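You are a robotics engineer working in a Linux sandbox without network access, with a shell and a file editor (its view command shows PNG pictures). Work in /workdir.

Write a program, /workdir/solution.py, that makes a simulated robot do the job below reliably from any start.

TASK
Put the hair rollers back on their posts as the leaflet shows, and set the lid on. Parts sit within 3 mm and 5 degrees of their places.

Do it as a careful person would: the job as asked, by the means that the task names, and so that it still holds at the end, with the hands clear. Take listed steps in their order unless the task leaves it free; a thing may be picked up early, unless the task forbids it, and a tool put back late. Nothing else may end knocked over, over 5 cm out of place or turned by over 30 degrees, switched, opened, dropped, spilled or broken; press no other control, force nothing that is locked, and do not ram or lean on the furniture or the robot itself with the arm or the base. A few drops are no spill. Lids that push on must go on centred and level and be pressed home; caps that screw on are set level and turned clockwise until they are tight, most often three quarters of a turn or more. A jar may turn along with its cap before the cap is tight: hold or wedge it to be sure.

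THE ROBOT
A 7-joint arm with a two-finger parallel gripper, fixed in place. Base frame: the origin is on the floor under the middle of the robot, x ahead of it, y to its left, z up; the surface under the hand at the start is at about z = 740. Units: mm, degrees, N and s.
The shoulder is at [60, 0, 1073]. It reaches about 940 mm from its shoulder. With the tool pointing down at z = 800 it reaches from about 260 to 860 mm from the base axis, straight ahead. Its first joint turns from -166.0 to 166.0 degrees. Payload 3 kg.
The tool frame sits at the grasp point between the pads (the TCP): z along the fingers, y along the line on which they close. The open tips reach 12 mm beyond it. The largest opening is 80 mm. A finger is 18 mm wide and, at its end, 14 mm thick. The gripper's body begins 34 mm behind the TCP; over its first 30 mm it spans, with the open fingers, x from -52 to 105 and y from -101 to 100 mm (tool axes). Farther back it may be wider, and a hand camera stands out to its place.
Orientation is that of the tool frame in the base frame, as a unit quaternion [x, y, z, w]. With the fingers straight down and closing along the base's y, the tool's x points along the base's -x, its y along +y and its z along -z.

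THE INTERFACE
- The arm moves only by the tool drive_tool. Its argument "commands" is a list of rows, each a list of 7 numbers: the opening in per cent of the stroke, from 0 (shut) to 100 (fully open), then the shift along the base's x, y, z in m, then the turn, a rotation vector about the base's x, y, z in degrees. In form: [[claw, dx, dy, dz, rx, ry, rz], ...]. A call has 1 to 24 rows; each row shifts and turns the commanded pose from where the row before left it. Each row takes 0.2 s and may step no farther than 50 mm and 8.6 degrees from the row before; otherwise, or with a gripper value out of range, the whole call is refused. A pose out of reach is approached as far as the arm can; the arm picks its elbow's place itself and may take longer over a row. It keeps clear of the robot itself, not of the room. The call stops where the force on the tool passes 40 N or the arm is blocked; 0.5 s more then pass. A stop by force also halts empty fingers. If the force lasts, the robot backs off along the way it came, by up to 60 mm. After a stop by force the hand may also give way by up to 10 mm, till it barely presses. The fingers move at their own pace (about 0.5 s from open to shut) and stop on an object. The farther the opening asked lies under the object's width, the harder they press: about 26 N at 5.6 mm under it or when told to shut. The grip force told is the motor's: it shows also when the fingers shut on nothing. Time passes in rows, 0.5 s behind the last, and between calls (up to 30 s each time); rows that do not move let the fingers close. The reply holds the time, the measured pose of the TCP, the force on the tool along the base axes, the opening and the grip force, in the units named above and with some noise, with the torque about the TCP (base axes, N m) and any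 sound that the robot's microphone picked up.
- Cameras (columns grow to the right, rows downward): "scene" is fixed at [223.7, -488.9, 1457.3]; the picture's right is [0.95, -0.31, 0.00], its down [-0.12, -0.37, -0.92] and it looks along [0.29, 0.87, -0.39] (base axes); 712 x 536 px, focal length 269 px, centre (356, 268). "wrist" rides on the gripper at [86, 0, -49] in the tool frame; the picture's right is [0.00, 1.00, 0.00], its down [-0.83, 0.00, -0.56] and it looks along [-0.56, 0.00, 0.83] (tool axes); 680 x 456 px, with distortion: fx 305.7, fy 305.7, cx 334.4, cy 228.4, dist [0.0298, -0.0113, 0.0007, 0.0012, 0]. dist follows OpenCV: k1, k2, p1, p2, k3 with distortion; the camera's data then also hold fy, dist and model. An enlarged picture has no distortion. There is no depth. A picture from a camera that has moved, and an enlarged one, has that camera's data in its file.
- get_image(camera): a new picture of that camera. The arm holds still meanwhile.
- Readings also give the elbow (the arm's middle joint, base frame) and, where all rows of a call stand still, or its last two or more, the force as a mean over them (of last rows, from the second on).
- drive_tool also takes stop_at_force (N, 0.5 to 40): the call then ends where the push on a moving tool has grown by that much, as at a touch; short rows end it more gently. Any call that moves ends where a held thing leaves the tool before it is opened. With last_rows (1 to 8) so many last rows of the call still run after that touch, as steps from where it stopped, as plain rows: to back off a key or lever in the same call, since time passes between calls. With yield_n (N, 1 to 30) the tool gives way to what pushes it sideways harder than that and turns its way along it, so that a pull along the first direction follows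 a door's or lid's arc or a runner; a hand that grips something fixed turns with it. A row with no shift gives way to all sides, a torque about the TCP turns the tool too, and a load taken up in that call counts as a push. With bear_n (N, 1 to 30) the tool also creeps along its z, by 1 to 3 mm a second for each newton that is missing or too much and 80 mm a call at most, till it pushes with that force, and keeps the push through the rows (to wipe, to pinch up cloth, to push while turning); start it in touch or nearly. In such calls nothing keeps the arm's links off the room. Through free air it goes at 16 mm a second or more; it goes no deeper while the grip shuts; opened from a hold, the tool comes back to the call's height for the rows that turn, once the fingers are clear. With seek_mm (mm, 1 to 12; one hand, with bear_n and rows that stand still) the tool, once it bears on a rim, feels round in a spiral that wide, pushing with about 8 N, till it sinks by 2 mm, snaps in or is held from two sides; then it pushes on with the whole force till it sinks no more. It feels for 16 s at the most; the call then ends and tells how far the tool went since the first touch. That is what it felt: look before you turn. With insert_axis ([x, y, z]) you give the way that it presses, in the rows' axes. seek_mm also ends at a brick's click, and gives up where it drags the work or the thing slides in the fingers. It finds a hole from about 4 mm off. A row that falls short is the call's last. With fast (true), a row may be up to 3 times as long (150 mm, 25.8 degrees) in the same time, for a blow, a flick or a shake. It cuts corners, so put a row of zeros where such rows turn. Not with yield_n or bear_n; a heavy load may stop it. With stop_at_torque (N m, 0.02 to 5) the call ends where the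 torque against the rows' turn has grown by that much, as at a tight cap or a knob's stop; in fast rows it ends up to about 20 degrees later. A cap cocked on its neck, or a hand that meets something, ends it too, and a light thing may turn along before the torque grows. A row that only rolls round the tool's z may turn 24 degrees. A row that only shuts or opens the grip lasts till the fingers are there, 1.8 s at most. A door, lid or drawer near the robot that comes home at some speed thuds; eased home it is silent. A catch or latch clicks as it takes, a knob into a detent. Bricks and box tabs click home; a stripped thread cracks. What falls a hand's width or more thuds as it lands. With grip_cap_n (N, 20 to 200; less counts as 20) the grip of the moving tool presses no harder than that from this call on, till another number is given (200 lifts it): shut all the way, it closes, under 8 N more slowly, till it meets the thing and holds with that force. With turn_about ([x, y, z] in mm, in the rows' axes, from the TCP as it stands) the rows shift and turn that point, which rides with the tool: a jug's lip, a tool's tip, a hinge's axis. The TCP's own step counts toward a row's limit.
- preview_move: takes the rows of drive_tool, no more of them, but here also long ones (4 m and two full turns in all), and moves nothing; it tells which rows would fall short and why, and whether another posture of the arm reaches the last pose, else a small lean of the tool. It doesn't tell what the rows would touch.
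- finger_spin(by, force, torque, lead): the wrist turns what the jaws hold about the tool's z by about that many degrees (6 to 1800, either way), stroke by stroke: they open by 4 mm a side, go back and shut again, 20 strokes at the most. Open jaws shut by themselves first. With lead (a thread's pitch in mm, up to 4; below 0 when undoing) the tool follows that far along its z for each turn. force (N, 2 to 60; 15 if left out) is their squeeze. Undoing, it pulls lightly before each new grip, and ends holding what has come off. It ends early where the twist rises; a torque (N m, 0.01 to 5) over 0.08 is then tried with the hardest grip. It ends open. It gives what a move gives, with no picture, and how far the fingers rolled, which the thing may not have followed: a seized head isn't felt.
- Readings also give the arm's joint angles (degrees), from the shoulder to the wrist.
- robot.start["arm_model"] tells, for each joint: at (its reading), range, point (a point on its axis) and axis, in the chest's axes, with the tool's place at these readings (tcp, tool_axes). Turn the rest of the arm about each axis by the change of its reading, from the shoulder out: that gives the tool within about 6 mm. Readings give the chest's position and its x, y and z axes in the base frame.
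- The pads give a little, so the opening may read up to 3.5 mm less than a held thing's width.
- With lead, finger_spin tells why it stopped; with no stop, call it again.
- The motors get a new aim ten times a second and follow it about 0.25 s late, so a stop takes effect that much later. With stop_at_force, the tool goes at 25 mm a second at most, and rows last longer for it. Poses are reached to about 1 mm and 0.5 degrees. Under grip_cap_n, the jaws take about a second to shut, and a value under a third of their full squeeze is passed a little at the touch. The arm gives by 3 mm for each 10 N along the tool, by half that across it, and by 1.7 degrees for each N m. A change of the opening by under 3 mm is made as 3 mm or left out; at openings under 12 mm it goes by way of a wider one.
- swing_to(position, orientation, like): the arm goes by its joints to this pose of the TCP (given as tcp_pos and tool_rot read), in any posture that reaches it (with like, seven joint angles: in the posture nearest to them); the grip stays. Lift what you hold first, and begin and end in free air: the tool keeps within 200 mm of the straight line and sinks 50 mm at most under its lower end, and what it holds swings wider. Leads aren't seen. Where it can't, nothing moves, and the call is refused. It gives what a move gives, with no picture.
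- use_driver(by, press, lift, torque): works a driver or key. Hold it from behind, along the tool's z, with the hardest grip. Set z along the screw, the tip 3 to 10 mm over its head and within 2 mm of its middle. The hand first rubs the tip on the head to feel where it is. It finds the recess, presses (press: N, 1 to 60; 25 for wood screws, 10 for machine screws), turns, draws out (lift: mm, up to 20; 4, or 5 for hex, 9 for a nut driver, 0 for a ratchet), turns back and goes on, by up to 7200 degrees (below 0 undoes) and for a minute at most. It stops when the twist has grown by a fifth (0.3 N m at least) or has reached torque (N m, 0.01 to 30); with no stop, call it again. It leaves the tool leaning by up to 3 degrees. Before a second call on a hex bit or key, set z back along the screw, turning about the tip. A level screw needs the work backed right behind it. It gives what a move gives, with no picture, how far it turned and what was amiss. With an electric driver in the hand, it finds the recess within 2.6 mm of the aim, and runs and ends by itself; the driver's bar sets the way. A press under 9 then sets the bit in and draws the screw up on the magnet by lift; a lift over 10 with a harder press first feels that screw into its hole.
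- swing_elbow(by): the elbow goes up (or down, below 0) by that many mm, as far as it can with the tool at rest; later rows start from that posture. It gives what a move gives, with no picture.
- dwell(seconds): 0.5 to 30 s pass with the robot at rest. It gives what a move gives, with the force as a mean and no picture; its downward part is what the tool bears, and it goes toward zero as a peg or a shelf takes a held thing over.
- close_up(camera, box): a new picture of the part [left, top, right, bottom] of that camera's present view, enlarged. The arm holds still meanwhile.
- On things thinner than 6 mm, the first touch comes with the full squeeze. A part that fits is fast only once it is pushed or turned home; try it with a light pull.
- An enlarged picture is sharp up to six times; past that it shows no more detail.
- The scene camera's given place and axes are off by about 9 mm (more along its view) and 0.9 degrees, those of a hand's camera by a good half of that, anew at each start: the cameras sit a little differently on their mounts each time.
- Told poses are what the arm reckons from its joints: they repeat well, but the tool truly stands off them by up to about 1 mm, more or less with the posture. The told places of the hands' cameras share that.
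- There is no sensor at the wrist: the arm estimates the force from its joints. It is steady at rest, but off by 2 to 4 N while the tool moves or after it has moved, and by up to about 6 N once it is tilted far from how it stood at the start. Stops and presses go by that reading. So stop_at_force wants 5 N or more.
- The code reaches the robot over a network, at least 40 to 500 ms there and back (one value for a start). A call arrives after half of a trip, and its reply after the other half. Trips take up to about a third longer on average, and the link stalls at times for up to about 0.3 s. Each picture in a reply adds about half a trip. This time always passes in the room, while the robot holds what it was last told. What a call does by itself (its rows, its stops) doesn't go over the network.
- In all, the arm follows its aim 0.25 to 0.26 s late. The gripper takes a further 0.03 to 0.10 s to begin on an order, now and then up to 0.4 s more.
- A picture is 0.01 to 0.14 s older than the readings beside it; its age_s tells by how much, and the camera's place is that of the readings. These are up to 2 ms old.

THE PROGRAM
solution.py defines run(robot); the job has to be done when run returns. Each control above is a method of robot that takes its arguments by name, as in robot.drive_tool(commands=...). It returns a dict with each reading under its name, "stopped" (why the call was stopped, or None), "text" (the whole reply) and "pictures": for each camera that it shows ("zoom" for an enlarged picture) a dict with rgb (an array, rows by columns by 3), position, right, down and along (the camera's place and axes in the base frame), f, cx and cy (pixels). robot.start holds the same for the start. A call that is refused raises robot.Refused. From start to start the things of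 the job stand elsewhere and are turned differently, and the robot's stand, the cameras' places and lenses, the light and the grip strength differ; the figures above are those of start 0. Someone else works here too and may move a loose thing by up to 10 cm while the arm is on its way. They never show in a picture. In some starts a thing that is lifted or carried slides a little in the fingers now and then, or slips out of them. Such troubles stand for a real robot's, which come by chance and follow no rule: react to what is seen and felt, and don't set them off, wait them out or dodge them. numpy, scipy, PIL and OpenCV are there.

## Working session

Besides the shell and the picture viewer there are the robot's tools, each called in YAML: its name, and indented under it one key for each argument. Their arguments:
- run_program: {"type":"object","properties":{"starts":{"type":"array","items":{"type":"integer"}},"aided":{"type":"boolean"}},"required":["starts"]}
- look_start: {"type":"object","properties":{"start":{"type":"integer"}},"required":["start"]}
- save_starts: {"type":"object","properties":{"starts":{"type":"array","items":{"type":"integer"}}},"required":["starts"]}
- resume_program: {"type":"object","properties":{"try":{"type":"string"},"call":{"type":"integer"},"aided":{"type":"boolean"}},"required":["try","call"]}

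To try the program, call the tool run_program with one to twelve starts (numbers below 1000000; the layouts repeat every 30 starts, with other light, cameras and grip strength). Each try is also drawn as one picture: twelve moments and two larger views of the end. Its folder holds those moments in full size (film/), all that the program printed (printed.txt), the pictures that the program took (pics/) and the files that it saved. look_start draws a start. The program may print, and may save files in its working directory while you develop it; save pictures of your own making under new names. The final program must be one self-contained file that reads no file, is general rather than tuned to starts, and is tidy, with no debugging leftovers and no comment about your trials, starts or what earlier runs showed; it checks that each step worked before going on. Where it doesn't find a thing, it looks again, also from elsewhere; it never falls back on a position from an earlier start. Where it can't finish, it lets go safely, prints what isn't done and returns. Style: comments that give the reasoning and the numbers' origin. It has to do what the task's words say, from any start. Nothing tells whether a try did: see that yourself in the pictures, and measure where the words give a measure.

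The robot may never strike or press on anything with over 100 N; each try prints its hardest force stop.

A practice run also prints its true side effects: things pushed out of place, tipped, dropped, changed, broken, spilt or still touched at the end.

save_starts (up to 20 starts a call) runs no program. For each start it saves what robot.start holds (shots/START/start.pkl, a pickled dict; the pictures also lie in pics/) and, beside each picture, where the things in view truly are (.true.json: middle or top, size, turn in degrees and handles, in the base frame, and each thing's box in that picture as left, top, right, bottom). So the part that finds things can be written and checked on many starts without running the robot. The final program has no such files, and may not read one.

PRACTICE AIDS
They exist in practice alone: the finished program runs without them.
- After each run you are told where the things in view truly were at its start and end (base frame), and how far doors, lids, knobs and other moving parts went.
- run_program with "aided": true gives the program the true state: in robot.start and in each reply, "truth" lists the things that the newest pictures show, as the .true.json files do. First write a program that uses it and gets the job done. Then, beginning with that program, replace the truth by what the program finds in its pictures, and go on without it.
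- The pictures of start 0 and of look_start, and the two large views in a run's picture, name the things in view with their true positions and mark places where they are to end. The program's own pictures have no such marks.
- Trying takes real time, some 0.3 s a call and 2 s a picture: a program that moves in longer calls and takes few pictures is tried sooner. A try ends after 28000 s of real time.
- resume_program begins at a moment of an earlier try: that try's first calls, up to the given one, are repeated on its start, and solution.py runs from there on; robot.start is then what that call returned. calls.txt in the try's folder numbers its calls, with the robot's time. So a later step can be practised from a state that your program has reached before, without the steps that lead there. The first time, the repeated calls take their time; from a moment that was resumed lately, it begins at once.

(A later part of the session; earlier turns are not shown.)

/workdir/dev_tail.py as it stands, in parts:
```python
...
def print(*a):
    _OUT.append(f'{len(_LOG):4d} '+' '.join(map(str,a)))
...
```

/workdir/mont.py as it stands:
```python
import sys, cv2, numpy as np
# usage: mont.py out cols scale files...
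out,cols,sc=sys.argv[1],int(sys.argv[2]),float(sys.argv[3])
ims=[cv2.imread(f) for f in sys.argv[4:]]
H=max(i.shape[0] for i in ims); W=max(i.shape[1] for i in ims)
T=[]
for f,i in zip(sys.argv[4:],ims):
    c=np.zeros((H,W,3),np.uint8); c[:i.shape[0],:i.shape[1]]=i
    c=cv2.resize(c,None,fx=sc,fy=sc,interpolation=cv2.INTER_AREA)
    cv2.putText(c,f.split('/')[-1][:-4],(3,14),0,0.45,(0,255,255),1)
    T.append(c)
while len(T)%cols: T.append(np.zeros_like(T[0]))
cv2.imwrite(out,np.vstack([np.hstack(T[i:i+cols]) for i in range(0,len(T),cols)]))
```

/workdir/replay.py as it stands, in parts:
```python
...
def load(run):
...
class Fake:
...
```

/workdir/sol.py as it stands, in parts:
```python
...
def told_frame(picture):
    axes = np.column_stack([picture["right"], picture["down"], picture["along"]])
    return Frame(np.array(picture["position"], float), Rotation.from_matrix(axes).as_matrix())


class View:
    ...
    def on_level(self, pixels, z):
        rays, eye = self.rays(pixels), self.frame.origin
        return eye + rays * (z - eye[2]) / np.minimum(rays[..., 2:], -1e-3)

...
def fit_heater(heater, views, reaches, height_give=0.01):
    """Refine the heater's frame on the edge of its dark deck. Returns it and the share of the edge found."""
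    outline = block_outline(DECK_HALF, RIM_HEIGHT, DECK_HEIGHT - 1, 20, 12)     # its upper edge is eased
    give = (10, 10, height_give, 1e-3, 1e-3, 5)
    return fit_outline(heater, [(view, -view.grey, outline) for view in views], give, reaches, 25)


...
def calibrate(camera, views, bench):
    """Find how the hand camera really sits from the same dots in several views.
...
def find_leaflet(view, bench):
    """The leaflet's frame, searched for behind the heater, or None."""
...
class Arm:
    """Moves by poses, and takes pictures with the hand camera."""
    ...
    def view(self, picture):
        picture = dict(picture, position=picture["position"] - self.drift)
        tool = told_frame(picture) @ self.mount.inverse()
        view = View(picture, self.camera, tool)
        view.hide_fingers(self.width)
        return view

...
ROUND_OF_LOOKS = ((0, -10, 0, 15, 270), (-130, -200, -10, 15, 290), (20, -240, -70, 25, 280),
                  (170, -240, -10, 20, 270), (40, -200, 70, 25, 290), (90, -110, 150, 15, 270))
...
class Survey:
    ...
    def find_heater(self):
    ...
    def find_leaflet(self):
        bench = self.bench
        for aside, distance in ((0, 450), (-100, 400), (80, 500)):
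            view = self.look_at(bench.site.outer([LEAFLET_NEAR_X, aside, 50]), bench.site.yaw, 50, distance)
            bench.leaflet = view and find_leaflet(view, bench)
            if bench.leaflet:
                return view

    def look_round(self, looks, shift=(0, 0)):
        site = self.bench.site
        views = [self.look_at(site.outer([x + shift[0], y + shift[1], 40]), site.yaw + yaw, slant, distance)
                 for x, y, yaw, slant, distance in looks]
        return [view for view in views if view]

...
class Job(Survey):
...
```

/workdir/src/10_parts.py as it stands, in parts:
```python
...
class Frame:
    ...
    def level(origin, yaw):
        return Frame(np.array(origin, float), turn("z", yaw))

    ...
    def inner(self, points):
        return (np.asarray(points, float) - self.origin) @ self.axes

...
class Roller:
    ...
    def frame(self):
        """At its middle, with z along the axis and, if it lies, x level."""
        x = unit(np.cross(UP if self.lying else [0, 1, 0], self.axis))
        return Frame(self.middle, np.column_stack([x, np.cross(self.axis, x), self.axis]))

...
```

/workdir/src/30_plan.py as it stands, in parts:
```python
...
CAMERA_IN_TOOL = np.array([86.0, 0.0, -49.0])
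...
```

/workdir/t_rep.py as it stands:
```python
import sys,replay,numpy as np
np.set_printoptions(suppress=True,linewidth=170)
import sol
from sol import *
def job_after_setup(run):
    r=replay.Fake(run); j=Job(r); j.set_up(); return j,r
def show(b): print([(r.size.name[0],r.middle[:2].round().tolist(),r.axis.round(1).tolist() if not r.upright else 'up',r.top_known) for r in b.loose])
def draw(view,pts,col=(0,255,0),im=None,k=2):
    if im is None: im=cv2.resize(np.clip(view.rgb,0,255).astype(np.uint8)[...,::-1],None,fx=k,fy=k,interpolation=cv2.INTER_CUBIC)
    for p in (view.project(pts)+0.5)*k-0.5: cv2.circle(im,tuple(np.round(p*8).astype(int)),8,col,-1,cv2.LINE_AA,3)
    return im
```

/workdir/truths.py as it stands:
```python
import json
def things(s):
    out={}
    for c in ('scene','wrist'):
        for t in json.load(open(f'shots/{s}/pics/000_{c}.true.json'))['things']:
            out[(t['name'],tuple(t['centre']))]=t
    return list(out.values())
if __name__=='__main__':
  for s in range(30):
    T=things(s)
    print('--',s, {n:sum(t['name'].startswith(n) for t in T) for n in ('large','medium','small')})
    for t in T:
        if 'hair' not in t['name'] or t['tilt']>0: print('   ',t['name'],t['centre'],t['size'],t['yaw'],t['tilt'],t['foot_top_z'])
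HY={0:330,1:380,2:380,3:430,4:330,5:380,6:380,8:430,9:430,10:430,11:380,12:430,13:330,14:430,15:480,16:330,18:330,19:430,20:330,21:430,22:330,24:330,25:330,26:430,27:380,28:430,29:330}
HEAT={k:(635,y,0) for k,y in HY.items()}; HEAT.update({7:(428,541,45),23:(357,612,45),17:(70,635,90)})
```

run_program:
  starts: [1,8,15,17,23]

```text
start 1: the program ran to its end; ended at 158 s after 66 calls; force stops 0; side effects: none; picture: runs/018_start1/film.png
truly, at the start (base frame, mm): large hair roller middle [497.0, 204.0, 771.0], turned 57.0 degrees; large hair roller middle [494.0, 53.0, 771.0], turned 63.0 degrees; large hair roller middle [671.0, 207.0, 771.0], turned 63.0 degrees; large hair roller middle [778.0, 253.0, 771.0], turned 88.0 degrees; medium hair roller middle [600.0, 112.0, 771.0], turned 28.0 degrees; medium hair roller middle [649.0, 38.0, 771.0], turned 100.0 degrees; medium hair roller middle [797.0, 145.0, 771.0], turned 83.0 degrees; medium hair roller middle [873.0, 116.0, 755.0], turned 88.0 degrees; small hair roller middle [359.0, 225.0, 771.0], turned 66.0 degrees; small hair roller middle [577.0, 168.0, 771.0], turned 81.0 degrees; small hair roller middle [589.0, 52.0, 771.0], turned -116.0 degrees; small hair roller middle [671.0, 122.0, 771.0], turned 85.0 degrees; small hair roller middle [743.0, 145.0, 752.0], turned -11.0 degrees; clear lid middle [698.0, 612.0, 789.0], turned -1.0 degrees; white pump middle [618.0, -30.0, 812.0], turned 90.0 degrees; screw collar middle [524.0, -86.0, 748.0], turned 90.0 degrees
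truly, at the end (base frame, mm): large hair roller middle [497.0, 204.0, 771.0], turned 57.0 degrees; large hair roller middle [494.0, 53.0, 771.0], turned 63.0 degrees; large hair roller middle [671.0, 207.0, 771.0], turned 63.0 degrees; large hair roller middle [778.0, 253.0, 771.0], turned 88.0 degrees; medium hair roller middle [600.0, 112.0, 771.0], turned 28.0 degrees; medium hair roller middle [649.0, 38.0, 771.0], turned 100.0 degrees; medium hair roller middle [797.0, 145.0, 771.0], turned 83.0 degrees; medium hair roller middle [873.0, 116.0, 755.0], turned 88.0 degrees; small hair roller middle [359.0, 225.0, 771.0], turned 66.0 degrees; small hair roller middle [577.0, 168.0, 771.0], turned 81.0 degrees; small hair roller middle [589.0, 52.0, 771.0], turned -116.0 degrees; small hair roller middle [671.0, 122.0, 771.0], turned 85.0 degrees; small hair roller middle [743.0, 145.0, 752.0], turned -11.0 degrees; clear lid middle [635.0, 379.0, 823.0], turned 90.0 degrees; roller heater middle [635.0, 380.0, 784.0], turned -90.0 degrees
['  65  lid at [-0.8  0.3 -0.1] [ 0.2 -0.   0. ]']
121 s;

start 8: the program ran to its end; ended at 306 s after 135 calls; force stops 0; side effects: none; picture: runs/018_start8/film.png
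truly, at the start (base frame, mm): large hair roller middle [438.0, 293.0, 771.0], turned 106.0 degrees; large hair roller middle [523.0, 83.0, 771.0], turned 83.0 degrees; large hair roller middle [654.0, 263.0, 771.0], turned 88.0 degrees; large hair roller middle [880.0, 217.0, 771.0], turned 73.0 degrees; medium hair roller middle [508.0, 264.0, 771.0], turned 106.0 degrees; medium hair roller middle [600.0, 183.0, 771.0], turned 87.0 degrees; medium hair roller middle [820.0, 228.0, 771.0], turned 78.0 degrees; medium hair roller middle [884.0, 140.0, 755.0], turned 95.0 degrees; small hair roller middle [360.0, 259.0, 771.0], turned 68.0 degrees; small hair roller middle [579.0, 244.0, 771.0], turned -107.0 degrees; small hair roller middle [645.0, 123.0, 771.0], turned 115.0 degrees; small hair roller middle [576.0, 136.0, 771.0], turned 76.0 degrees; small hair roller middle [728.0, 197.0, 752.0], turned -13.0 degrees; clear lid middle [644.0, 688.0, 789.0], turned -3.0 degrees; white pump middle [618.0, 20.0, 812.0], turned 90.0 degrees; screw collar middle [524.0, 30.0, 748.0], turned 90.0 degrees
truly, at the end (base frame, mm): large hair roller middle [438.0, 293.0, 771.0], turned 106.0 degrees; large hair roller middle [523.0, 83.0, 771.0], turned 83.0 degrees; large hair roller middle [654.0, 263.0, 771.0], turned 88.0 degrees; large hair roller middle [880.0, 217.0, 771.0], turned 73.0 degrees; medium hair roller middle [508.0, 264.0, 771.0], turned 106.0 degrees; medium hair roller middle [600.0, 183.0, 771.0], turned 87.0 degrees; medium hair roller middle [820.0, 228.0, 771.0], turned 78.0 degrees; medium hair roller middle [884.0, 140.0, 755.0], turned 95.0 degrees; small hair roller middle [360.0, 259.0, 771.0], turned 68.0 degrees; small hair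 roller middle [579.0, 244.0, 771.0], turned -107.0 degrees; small hair roller middle [645.0, 123.0, 771.0], turned 115.0 degrees; small hair roller middle [576.0, 136.0, 771.0], turned 76.0 degrees; small hair roller middle [728.0, 197.0, 752.0], turned -13.0 degrees; clear lid middle [631.0, 424.0, 823.0], turned 90.0 degrees; roller heater middle [631.0, 423.0, 784.0], turned -90.0 degrees
[' 118  lid at [-6.4  3.5  0.2] [-0.3  0.   0. ]']
241 s;

start 15: the program ran to its end; ended at 163 s after 67 calls; force stops 0; side effects: none; picture: runs/018_start15/film.png
truly, at the start (base frame, mm): large hair roller middle [436.0, 323.0, 771.0], turned 73.0 degrees; large hair roller middle [415.0, 229.0, 771.0], turned 102.0 degrees; large hair roller middle [674.0, 292.0, 771.0], turned 88.0 degrees; large hair roller middle [783.0, 360.0, 771.0], turned 106.0 degrees; medium hair roller middle [509.0, 294.0, 771.0], turned 83.0 degrees; medium hair roller middle [587.0, 249.0, 771.0], turned 94.0 degrees; medium hair roller middle [774.0, 432.0, 771.0], turned 107.0 degrees; medium hair roller middle [751.0, 172.0, 755.0], turned 61.0 degrees; small hair roller middle [542.0, 231.0, 771.0], turned 83.0 degrees; small hair roller middle [492.0, 350.0, 771.0], turned 61.0 degrees; small hair roller middle [601.0, 199.0, 771.0], turned 68.0 degrees; small hair roller middle [782.0, 237.0, 771.0], turned 88.0 degrees; small hair roller middle [729.0, 268.0, 752.0], turned 1.0 degrees; clear lid middle [573.0, 741.0, 789.0], turned 3.0 degrees; white pump middle [618.0, 70.0, 812.0], turned 90.0 degrees; screw collar middle [524.0, 80.0, 748.0], turned 90.0 degrees
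truly, at the end (base frame, mm): large hair roller middle [436.0, 323.0, 771.0], turned 73.0 degrees; large hair roller middle [415.0, 229.0, 771.0], turned 102.0 degrees; large hair roller middle [674.0, 292.0, 771.0], turned 88.0 degrees; large hair roller middle [783.0, 360.0, 771.0], turned 106.0 degrees; medium hair roller middle [509.0, 294.0, 771.0], turned 83.0 degrees; medium hair roller middle [587.0, 249.0, 771.0], turned 94.0 degrees; medium hair roller middle [774.0, 432.0, 771.0], turned 107.0 degrees; medium hair roller middle [751.0, 172.0, 755.0], turned 61.0 degrees; small hair roller middle [542.0, 231.0, 771.0], turned 83.0 degrees; small hair roller middle [492.0, 350.0, 771.0], turned 61.0 degrees; small hair roller middle [601.0, 199.0, 771.0], turned 68.0 degrees; small hair roller middle [782.0, 237.0, 771.0], turned 88.0 degrees; small hair roller middle [729.0, 268.0, 752.0], turned 1.0 degrees; clear lid middle [635.0, 480.0, 823.0], turned 90.0 degrees; roller heater middle [635.0, 480.0, 784.0], turned -90.0 degrees
['  66  lid at [-0.  -0.1  0.3] [-0.1 -0.  -0. ]']
123 s;

start 17: the program ran to its end; ended at 47 s after 25 calls; force stops 0; side effects: none; picture: runs/018_start17/film.png
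truly, at the start (base frame, mm): large hair roller middle [227.0, 457.0, 771.0], turned -154.0 degrees; large hair roller middle [365.0, 441.0, 771.0], turned -145.0 degrees; large hair roller middle [253.0, 666.0, 771.0], turned 168.0 degrees; large hair roller middle [323.0, 781.0, 771.0], turned -158.0 degrees; medium hair roller middle [250.0, 548.0, 771.0], turned -148.0 degrees; medium hair roller middle [427.0, 654.0, 771.0], turned -172.0 degrees; medium hair roller middle [156.0, 799.0, 771.0], turned -163.0 degrees; medium hair roller middle [403.0, 761.0, 755.0], turned -173.0 degrees; small hair roller middle [328.0, 573.0, 771.0], turned 142.0 degrees; small hair roller middle [135.0, 478.0, 771.0], turned 170.0 degrees; small hair roller middle [400.0, 502.0, 771.0], turned 168.0 degrees; small hair roller middle [317.0, 665.0, 771.0], turned -145.0 degrees; small hair roller middle [290.0, 721.0, 752.0], turned 81.0 degrees; clear lid middle [-185.0, 633.0, 789.0], turned 80.0 degrees
truly, at the end (base frame, mm): large hair roller middle [227.0, 457.0, 771.0], turned -154.0 degrees; large hair roller middle [365.0, 441.0, 771.0], turned -145.0 degrees; large hair roller middle [253.0, 666.0, 771.0], turned 168.0 degrees; large hair roller middle [323.0, 781.0, 771.0], turned -158.0 degrees; medium hair roller middle [250.0, 548.0, 771.0], turned -148.0 degrees; medium hair roller middle [427.0, 654.0, 771.0], turned -172.0 degrees; medium hair roller middle [156.0, 799.0, 771.0], turned -163.0 degrees; medium hair roller middle [403.0, 761.0, 755.0], turned -173.0 degrees; small hair roller middle [328.0, 573.0, 771.0], turned 142.0 degrees; small hair roller middle [135.0, 478.0, 771.0], turned 170.0 degrees; small hair roller middle [400.0, 502.0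, 771.0], turned 168.0 degrees; small hair roller middle [317.0, 665.0, 771.0], turned -145.0 degrees; small hair roller middle [290.0, 721.0, 752.0], turned 81.0 degrees; clear lid middle [-185.0, 633.0, 789.0], turned 80.0 degrees; roller heater middle [70.0, 635.0, 784.0], turned 0.0 degrees; leaflet middle [70.0, 934.0, 873.0], turned 0.0 degrees
"solution.py", line 1999, in _probe
    job=Job(robot); job.set_up(); b=job.bench; arm=job.arm
                    ~~~~~~~~~~^^
  File "solution.py", line 1551, in set_up
    raise Setback("the heater's edge does not fit the pictures")
<run_path>.Setback: the heater's edge does not fit the pictures

62 s; Traceback (most recent call last):
  File "solution.py", line 1989, in

start 23: the program ran to its end; ended at 123 s after 53 calls; force stops 0; side effects: none; picture: runs/018_start23/film.png
truly, at the start (base frame, mm): large hair roller middle [272.0, 445.0, 771.0], turned 162.0 degrees; large hair roller middle [411.0, 412.0, 771.0], turned 156.0 degrees; large hair roller middle [522.0, 493.0, 771.0], turned 143.0 degrees; large hair roller middle [637.0, 541.0, 771.0], turned 153.0 degrees; medium hair roller middle [507.0, 406.0, 771.0], turned 139.0 degrees; medium hair roller middle [616.0, 435.0, 771.0], turned 97.0 degrees; medium hair roller middle [546.0, 625.0, 771.0], turned 149.0 degrees; medium hair roller middle [733.0, 558.0, 755.0], turned 127.0 degrees; small hair roller middle [313.0, 379.0, 771.0], turned 131.0 degrees; small hair roller middle [462.0, 472.0, 771.0], turned 148.0 degrees; small hair roller middle [541.0, 319.0, 771.0], turned -42.0 degrees; small hair roller middle [551.0, 443.0, 771.0], turned 129.0 degrees; small hair roller middle [572.0, 527.0, 752.0], turned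 45.0 degrees; clear lid middle [170.0, 803.0, 789.0], turned 40.0 degrees; white pump middle [635.0, 310.0, 812.0], turned 135.0 degrees; screw collar middle [561.0, 250.0, 748.0], turned 135.0 degrees
truly, at the end (base frame, mm): large hair roller middle [272.0, 445.0, 771.0], turned 162.0 degrees; large hair roller middle [411.0, 412.0, 771.0], turned 156.0 degrees; large hair roller middle [522.0, 493.0, 771.0], turned 143.0 degrees; large hair roller middle [637.0, 541.0, 771.0], turned 153.0 degrees; medium hair roller middle [507.0, 406.0, 771.0], turned 139.0 degrees; medium hair roller middle [616.0, 435.0, 771.0], turned 97.0 degrees; medium hair roller middle [546.0, 625.0, 771.0], turned 149.0 degrees; medium hair roller middle [733.0, 558.0, 755.0], turned 127.0 degrees; small hair roller middle [313.0, 379.0, 771.0], turned 131.0 degrees; small hair roller middle [462.0, 472.0, 771.0], turned 148.0 degrees; small hair roller middle [541.0, 319.0, 771.0], turned -42.0 degrees; small hair roller middle [551.0, 443.0, 771.0], turned 129.0 degrees; small hair roller middle [572.0, 527.0, 752.0], turned 45.0 degrees; clear lid middle [357.0, 611.0, 823.0], turned 135.0 degrees; roller heater middle [357.0, 612.0, 784.0], turned -45.0 degrees
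['  52  lid at [-0.3  0.7  0.3] [-0.4 -0.  -0. ]']
109 s;
```

```bash
cd /workdir; for s in 1 8 15 23; do echo == $s; cat runs/018_start$s/out.txt | cut -c1-150; done
```

```text
== 1
  16 posts [np.float32(9.5), np.float32(3.7)] [635.2 379.7 741.2] [-0.01 -1.33 -6.5  -0.29 -0.33 -0.17] 0.18130690129420693
  27  lid at [231.9 -62.2 -35. ] [-91.1  -0.   -0. ]
  27  drag [613. 612. 830. 188.  20.   0.] [-160.    0.    0.]
  30   touch 7.116860912476805 [ 0.9 -0.2  0.9]
  31   dragged [-151.9    1.7   -0.8   -0.3    0.7   -0.7] [ 7.8 -1.  17.5]
  42  lid at [234.1  89.7 -34.8] [-91.  -0.  -0.]
  44  lid [-0.2  0.1 -0. ] 1.0 [546. 614. 834.  -1.   0.  -0.]
  50   in hand [ 0.3 -0.1  0. ] [-0.  0.  0.] 0.85
  50   heater [ 0.  -1.7 -0. ] 0.81
  53   in hand [-0.1  0.1  0. ] [-0.   0.1  0. ] 0.89
  53   heater [ 0.1 -1.6 -0. ] 0.63
  55   set [635.  379.7 868.8  90.3  -0.1  -0.1] -0.8 [-0.3 -0.1 -0.8 -0.3  0.2  0.2] [1.4 0.9 3.5]
  65  lid at [-0.8  0.3 -0.1] [ 0.2 -0.   0. ]
== 8
  16 posts [np.float32(9.1), np.float32(3.8)] [634.9 429.6 740.9] [ 0.77  2.13 -4.26 -0.02  0.11  0.59] 0.11470673370121096
  28  lid at [257.7  -8.9 -34. ] [-92.6  -0.    0. ]
  28  drag [559. 680. 830. 233.  20.   0.] [-180.  -15.   -0.]
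  31   touch 8.376454869922387 [-0.9  0.8  1.4]
  32   dragged [-173.9  -12.2    0.4   -0.2    0.5    0.1] [ 4.   1.3 16.8]
  44  lid at [244.5 163.1 -33.9] [-92.9  -0.    0. ]
  47  lid [0.  0.1 0. ] 1.0 [472. 674. 834.  -3.  -8.  -0.]
  53   in hand [-0.1  0.3  0.3] [-0.   0.1 -0. ] 0.85
  53   heater [ 0.2 -0.7 -0. ] 0.89
  56   in hand [-0.2  0.   0.1] [ 0.   0.1 -0. ] 0.85
  56   heater [ 0.4 -0.2 -0. ] 0.56
  58   set [634.8 429.5 868.4  90.1  -7.9  -0.2] 3.0 [ 0.9  0.4  3.  -0.   0.1 -0.2] [ 1.7  1.8 -1.6]
  59   sought [-4.5 -3.3  1.1 -1.7  0.2 -0.1]
  70  lid at [-3.7  4.6  0. ] [-1.  0.  0.]
  72  lid [ 0.  -0.2 -0. ] 1.0 [630. 426. 868.  89.  -0.   0.]
  78   in hand [-0.2 -0.5  0.4] [-0.   0.1  0. ] 0.88
  78   heater [-3.2 -5.6 -0. ] 0.79
  81   in hand [-0.1 -0.   0.1] [0.  0.1 0. ] 0.86
  81   heater [-3.1  0.  -0. ] 0.86
  83   set [634.8 429.2 867.   90.1  -0.3   0. ] 5.4 [ 0.1  0.9  5.4 -0.   0.4  0.6] [-1.6  0.2 -1.5]
  84    [stopped: stopped in row 4: it sank and bears again, or is held from two sides; the commanded pose i]
  84   sought [-2.5 -6.2 -0.1 -1.2 -1.   0.2]
  94  lid at [-6.1  2.9  0.3] [-0.8  0.   0. ]
  96  lid [-0.1 -0.  -0. ] 1.0 [632. 424. 869.  89.   0.   0.]
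 102   in hand [ 0.2 -0.7  0.2] [0. 0. 0.] 0.89
 102   heater [-3.5 -6.6 -0. ] 0.77
 105   in hand [ 0.1 -0.  -0.1] [ 0.   0.1 -0. ] 0.86
 105   heater [-3.5  0.  -0. ] 0.86
 107   set [634.9 429.5 869.2  89.9   0.   -0. ] 7.0 [ 0.4  0.2  7.   0.  -0.   0. ] [ 1.6  1.  -1.3]
 108    [stopped: stopped in row 4: it sank and bears again, or is held from two sides; the commanded pose i]
 108   sought [-3.3 -6.5 -0.6 -0.1 -1.1  0.1]
 118  lid at [-6.4  3.5  0.2] [-0.3  0.   0. ]
 120  lid [ 0.2 -0.2 -0. ] 1.0 [631. 423. 869.  90.   0.   0.]
 126   in hand [-0.  -0.6  0.3] [0.  0.1 0. ] 0.86
 126   heater [-3.7  0.  -0. ] 0.64
 129   in hand [-0.1 -0.   0. ] [ 0.  0. -0.] 0.89
 129   heater [-3.6 -0.  -0. ] 0.86
 131   set [634.9 430.6 867.8  89.8  -0.3  -0.1] 7.1 [ 0.2  0.2  7.2  0.   0.1 -0. ] [ 0.5  1.3 -0.4]
 132    [stopped: stopped in row 4: it sank and bears again, or is held from two sides; the commanded pose i]
 132   sought [-3.7 -5.2  1.1  0.  -1.   0.5]
== 15
  16 posts [np.float32(9.2), np.float32(3.8)] [635.1 479.8 742.3] [ 0.79  3.53  3.64  0.12 -0.32  0.32] 0.15898892342175497
  27  lid at [260.5  61.6 -33.7] [-86.9   0.   -0. ]
  27  drag [490. 722. 832. 225.  20.   0.] [-140.  -30.    0.]
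  30   touch 6.794927749994007 [-0.2  0.5 -0.5]
  31   dragged [-134.   -25.1   -1.3   -0.2    0.9   -0.2] [ 5.4 -1.8 17.7]
  43  lid at [235.6 194.2 -33.8] [-86.9   0.   -0. ]
  45  lid [-0.2  0.1  0. ] 1.0 [441. 715. 836.   3. -14.  -0.]
  51   in hand [-0.5  0.1  0.1] [ 0. -0. -0.] 0.68
  51   heater [-0.3 -1.  -0. ] 0.62
  54   in hand [ 0.1 -0.  -0. ] [0. 0. 0.] 0.67
  54   heater [ 0.1 -0.7 -0. ] 0.55
  56   set [635.  480.3 869.7  89.9 -14.4  -0.1] 0.4 [-0.  -0.1  0.4  0.   0.  -0.1] [ 0.5  0.7 -3.1]
  66  lid at [-0.  -0.1  0.3] [-0.1 -0.  -0. ]
== 23
  16 posts [np.float32(9.3), np.float32(4.1)] [357.6 611.2 740.6] [3.82 2.54 3.02 0.01 0.26 0.83] 0.09913369737592005
  27  lid at [268.   -3.2 -33.9] [-95.   0.  -0.]
  29  lid [0.  0.4 0. ] 1.0 [170. 803. 834.  40. -14.   0.]
  36   in hand [-0.  0.  0.] [ 0.  -0.1  0. ] 0.82
  36   heater [-0.3 -0.6 -0. ] 0.88
  39   in hand [ 0.1 -0.   0. ] [ 0. -0.  0.] 0.82
  39   heater [ 0.5 -0.8 -0. ] 0.54
  41   set [357.5 611.1 868.4 135.  -14.1  -0. ] -0.7 [-0.7  0.4 -0.7  0.3  0.4 -0.1] [-0.2  0.8  2.1]
  52  lid at [-0.3  0.7  0.3] [-0.4 -0.  -0. ]
```

```bash
cd /workdir; grep -h "changed" runs/01[13]_*/out.txt | wc -l; cat > /tmp/t.py <<'EOF'
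from t_rep import *
r=replay.Fake('018_start17'); j=Job(r)
j.find_heater(); print(j.bench.site.origin,j.bench.site.yaw,r.n)
lv=j.find_leaflet(); print(j.bench.leaflet and j.bench.site.inner(j.bench.leaflet.origin),r.n)
b=j.bench
V=j.look_round(ROUND_OF_LOOKS); print(len(V),r.n)
for _ in range(2): dots,miss=calibrate(j.arm.camera,V,b); print(len(dots),miss,j.arm.camera.error.round(2))
try: V+=j.look_round(ROUND_OF_LOOKS,(-50,40))
except Exception as e: print(e)
print(len(V),r.n)
for _ in range(2): dots,miss=calibrate(j.arm.camera,V,b); print(len(dots),miss,j.arm.camera.error.round(2))
print(np.round(dots))
for v in V: print(v.frame.origin.round(),fit_heater(b.site,[v],(10,6,3,2))[1])
EOF
PYTHONPATH=. python3 /tmp/t.py; R=runs/018_start17/pics; python3 mont.py v/a.png 4 0.6 $R/*wrist.png
```

```text
0Traceback (most recent call last):
  File "/tmp/t.py", line 1, in <module>
    from t_rep import *
  File "/workdir/t_rep.py", line 1, in <module>
    import sys,replay,numpy as np
  File "/workdir/replay.py", line 1, in <module>
    import pickle, cv2, numpy as np, glob
ModuleNotFoundError: No module named 'cv2'
```

View /workdir/v/a.png

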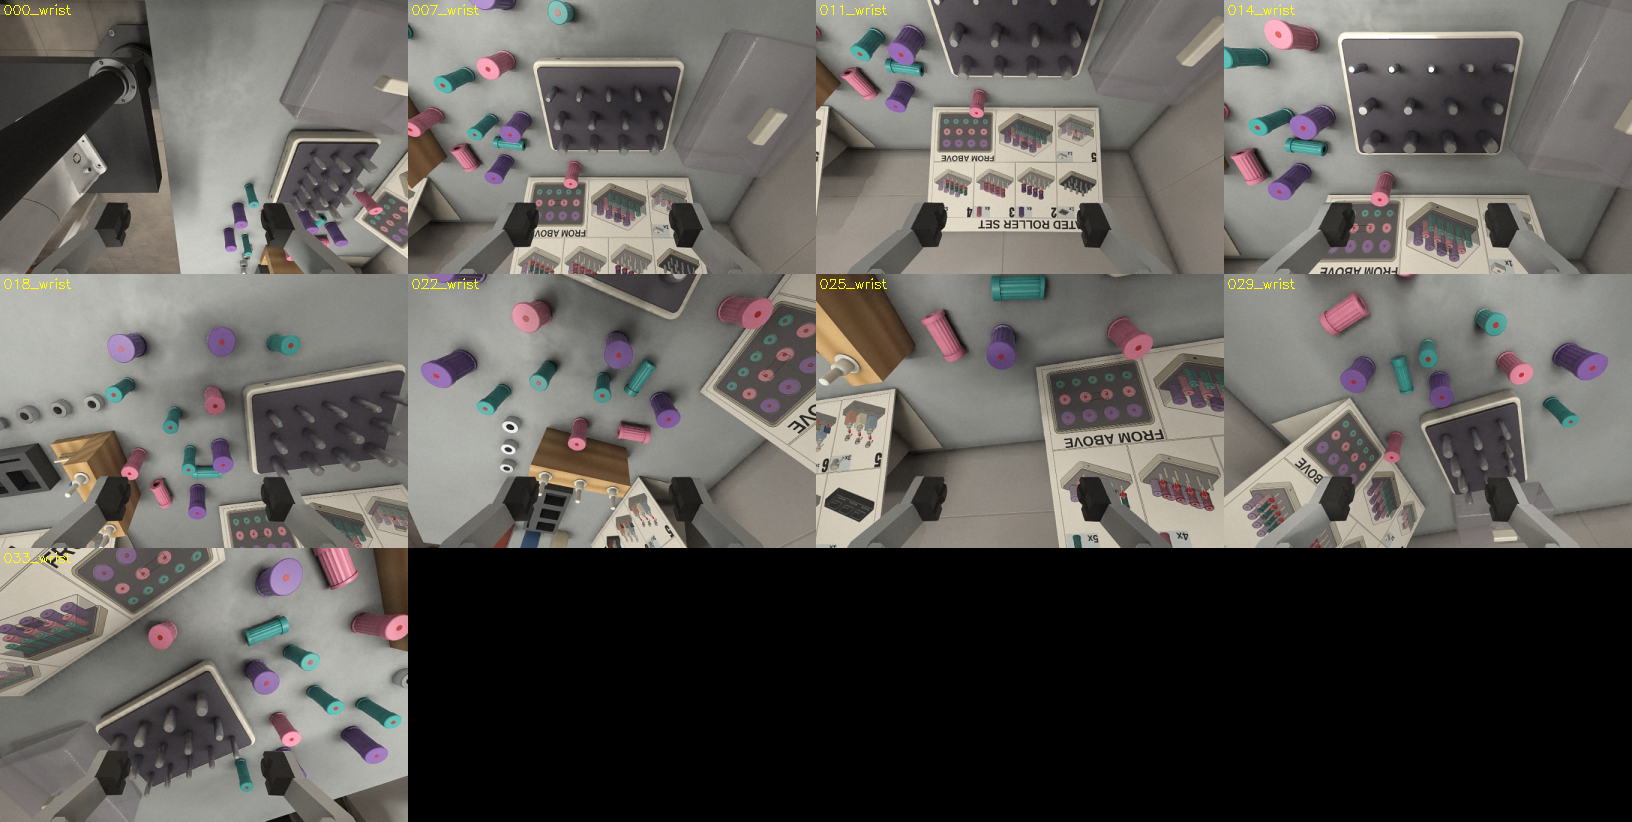

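```bash
cd /workdir; cp /tmp/t.py t_tmp.py; python3 t_tmp.py
```

```text
[ 69.55865104 650.68034015 740.        ] 89.73001168281982 5
[207.62559797   1.03862764   3.90361687] 8
6 25
6 0.050897496888538576 [  2.31  -5.12 -19.08   0.34   0.2   -0.19]
9 0.05850711822642052 [  2.25  -5.43 -18.72   0.3    0.21  -0.21]
log over
6 25
9 0.05832017387215198 [  2.25  -5.43 -18.72   0.3    0.21  -0.21]
9 0.05823170033881331 [  2.25  -5.43 -18.72   0.3    0.21  -0.21]
[[152. 798. 807.]
 [245. 548. 808.]
 [248. 665. 808.]
 [313. 665. 808.]
 [318. 780. 808.]
 [131. 478. 808.]
 [324. 573. 808.]
 [360. 440. 808.]
 [395. 502. 808.]]
[  73.  571. 1056.] 0.2375
[ 248.  437. 1075.] 0.5753424657534246
[ 183.  628. 1047.] 0.7142857142857143
[ 278.  673. 1023.] 0.0
[ 391.  640. 1055.] 0.30434782608695654
[ 219.  808. 1055.] 0.5362318840579711
```

```bash
cd /workdir; cat > t_tmp.py <<'EOF'
from t_rep import *
import glob
for run in ['018_start17','018_start1','018_start8','018_start15','018_start23','017_start13','017_start2','013_start3','013_start4','013_start7']:
    st,log=replay.load(run); rows=[(st,st['pictures']['wrist'])]; last=st
    for nm,k,o in log:
        if 'tcp_pos' in o: last=o
        if nm=='get_image': rows.append((last,o['pictures']['wrist']))
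    A=[];y=[];rv=[]
    for o,p in rows:
        R=Rotation.from_quat(o['tool_rot']).as_matrix(); A.append(np.hstack([R,np.eye(3)])); y.append(np.array(p['position'])-o['tcp_pos']); rv.append(Rotation.from_matrix(R.T@told_frame(p).axes).as_rotvec(degrees=True))
    A=np.vstack(A);y=np.concatenate(y); x=np.linalg.lstsq(A,y,rcond=None)[0]
    print(run,'mount',x[:3].round(1),'drift',x[3:].round(1),'res',np.std(A@x-y).round(2),'drift0',(y[:3]-A[:3,:3]@CAMERA_IN_TOOL).round(1),np.mean(rv,0).round(1),np.std(rv,0).round(2),'start',np.round(st['tcp_pos']),np.round(st['tool_rot'],2))
EOF
python3 t_tmp.py
```

```text
018_start17 mount [ 82.7   0.2 -44.5] drift [-0.7 -0.7  0.3] res 0.15 drift0 [ 2.6 -0.5 -4.5] [-26.8 -26.8  87.1] [0.05 0.1  0.05] start [-179.  335. 1044.] [0. 1. 0. 0.]
018_start1 mount [ 85.9  -0.1 -48.5] drift [-0.1 -1.   1.1] res 0.2 drift0 [ 0.  -1.1  0.8] [-26.8 -26.9  87.1] [0.07 0.06 0.05] start [ 477.  -89. 1015.] [ 0.  1.  0. -0.]
018_start8 mount [ 86.   -0.  -48.7] drift [1.2 0.3 1.2] res 0.18 drift0 [1.4 0.4 1. ] [-26.8 -26.8  87.1] [0.06 0.06 0.04] start [ 370.   90. 1104.] [0. 1. 0. 0.]
018_start15 mount [ 85.9   0.  -48.8] drift [ 0.8 -1.   0.9] res 0.21 drift0 [ 0.8 -0.8  0.6] [-26.8 -26.8  87. ] [0.06 0.06 0.05] start [ 365.  138. 1073.] [0. 1. 0. 0.]
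018_start23 mount [ 85.9  -0.  -49.1] drift [ 0.8 -0.9  0.6] res 0.19 drift0 [ 0.8 -0.7  0.6] [-26.8 -26.8  87.1] [0.06 0.05 0.05] start [ 521.  204. 1040.] [-0.  1. -0.  0.]
017_start13 mount [ 86.   -0.1 -48.8] drift [-1.1 -0.   0.9] res 0.2 drift0 [-1.1 -0.1  0.6] [-26.8 -26.8  87.1] [0.05 0.06 0.05] start [ 255.  431. 1065.] [ 0.  1.  0. -0.]
017_start2 mount [ 86.1  -0.1 -48.5] drift [ 1.4 -0.5  1.6] res 0.18 drift0 [ 1.5 -1.   1.1] [-26.8 -26.8  87. ] [0.04 0.05 0.04] start [ 356.  356. 1029.] [0. 1. 0. 0.]
013_start3 mount [ 87.3   0.1 -48.1] drift [ 0.6 -1.3  1. ] res 0.2 drift0 [-0.6 -1.4 -0.3] [-26.7 -26.9  87.1] [0.08 0.07 0.05] start [ 188.  350. 1092.] [0. 1. 0. 0.]
013_start4 mount [ 86.    0.  -48.9] drift [ 1.  -0.2  0.8] res 0.19 drift0 [ 1.  -0.3  0.5] [-26.8 -26.9  87.1] [0.08 0.06 0.05] start [ 248.  361. 1002.] [0. 1. 0. 0.]
013_start7 mount [ 86.   -0.  -48.8] drift [-1.3  0.   1.1] res 0.19 drift0 [-1.5  0.2  0.9] [-26.8 -26.7  87.1] [0.08 0.07 0.05] start [ 294.  340. 1005.] [0. 1. 0. 0.]
```

```bash
cd /workdir; cat > t_tmp.py <<'EOF'
from t_rep import *
import pickle
from truths import HEAT
for s in range(30):
    st=pickle.load(open(f'shots/{s}/start.pkl','rb')); x,y,a=HEAT[s]; p=np.array(st['pictures']['scene']['position'])
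    print(s,p.round(),Frame.level([x,y,740],a).inner(p).round(),np.round(st['tcp_pos']),end=' | ' if s%2==0 else '\n')
st=pickle.load(open(f'shots/17/start.pkl','rb'))
class R: start=st
v=Arm(R).view(st['pictures']['wrist'])
for z in (0,300,500,700): print(z,v.on_level([197,130],z).round(), v.on_level([0,270],z+400).round())
EOF
python3 t_tmp.py; python3 mont.py v/a.png 2 1 shots/17/pics/000_scene.png shots/17/pics/000_wrist.png
```

```text
0 [ 224. -489. 1457.] [-411. -819.  717.] [ 344.  435. 1055.] | 1 [ 405.  493. 1293.] [-230.  113.  553.] [ 477.  -89. 1015.]
2 [ 400.  495. 1291.] [-236.  115.  551.] [ 356.  356. 1029.] | 3 [ 398.  642. 1293.] [-237.  212.  553.] [ 188.  350. 1092.]
4 [ 403.  497. 1450.] [-232.  167.  710.] [ 248.  361. 1002.] | 5 [ 222.  493. 1452.] [-412.  113.  712.] [ 448.  -61. 1089.]
6 [ 220. -489. 1456.] [-415. -869.  716.] [ 203.  386. 1072.] | 7 [ 221.  645. 1290.] [-72. 220. 550.] [ 294.  340. 1005.]
8 [ 404.  642. 1294.] [-231.  212.  554.] [ 370.   90. 1104.] | 9 [ 222. -491. 1453.] [-414. -921.  713.] [ 409.  382. 1002.]
10 [ 399.  642. 1292.] [-236.  212.  552.] [ 332.  369. 1092.] | 11 [ 224.  492. 1293.] [-410.  112.  553.] [ 468.  268. 1089.]
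12 [ 402.  643. 1452.] [-233.  213.  712.] [ 451.  179. 1058.] | 13 [ 399.  495. 1450.] [-236.  165.  710.] [ 255.  431. 1065.]
14 [  58.  497. 1453.] [-577.   67.  713.] [ 431.  -84. 1100.] | 15 [ 401.  644. 1451.] [-234.  164.  711.] [ 365.  138. 1073.]
16 [ 402. -491. 1453.] [-232. -821.  713.] [ 424.  235. 1045.] | 17 [  48.  502. 1450.] [-133.   21.  710.] [-179.  335. 1044.]
18 [ 225. -492. 1454.] [-410. -822.  714.] [ 410.  308. 1028.] | 19 [ 406.  644. 1293.] [-229.  214.  553.] [ 408.  362. 1092.]
20 [  54.  492. 1454.] [-581.  162.  714.] [ 456. -177. 1013.] | 21 [ 223. -488. 1459.] [-412. -918.  719.] [ 347.  439. 1080.]
22 [  53. -488. 1458.] [-582. -818.  718.] [ 407.  334. 1043.] | 23 [ 223.  647. 1450.] [-70. 120. 710.] [ 521.  204. 1040.]
24 [  60.  500. 1454.] [-575.  170.  714.] [ 461.    6. 1066.] | 25 [  56.  496. 1452.] [-579.  166.  712.] [ 376. -167. 1025.]
26 [  59. -495. 1455.] [-576. -925.  715.] [424. 316. 996.] | 27 [ 404.  497. 1291.] [-231.  117.  551.] [ 362.  323. 1021.]
28 [ 226.  494. 1293.] [-409.   64.  553.] [ 444.  124. 1027.] | 29 [ 400.  493. 1452.] [-235.  163.  712.] [ 427.   19. 1006.]
0 [  61. -150.    0.] [ 358. -659.  400.]
300 [-29. -17. 300.] [  89. -229.  700.]
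500 [-88.  72. 500.] [-91.  58. 900.]
700 [-148.  161.  700.] [-271.  345. 1100.]
```

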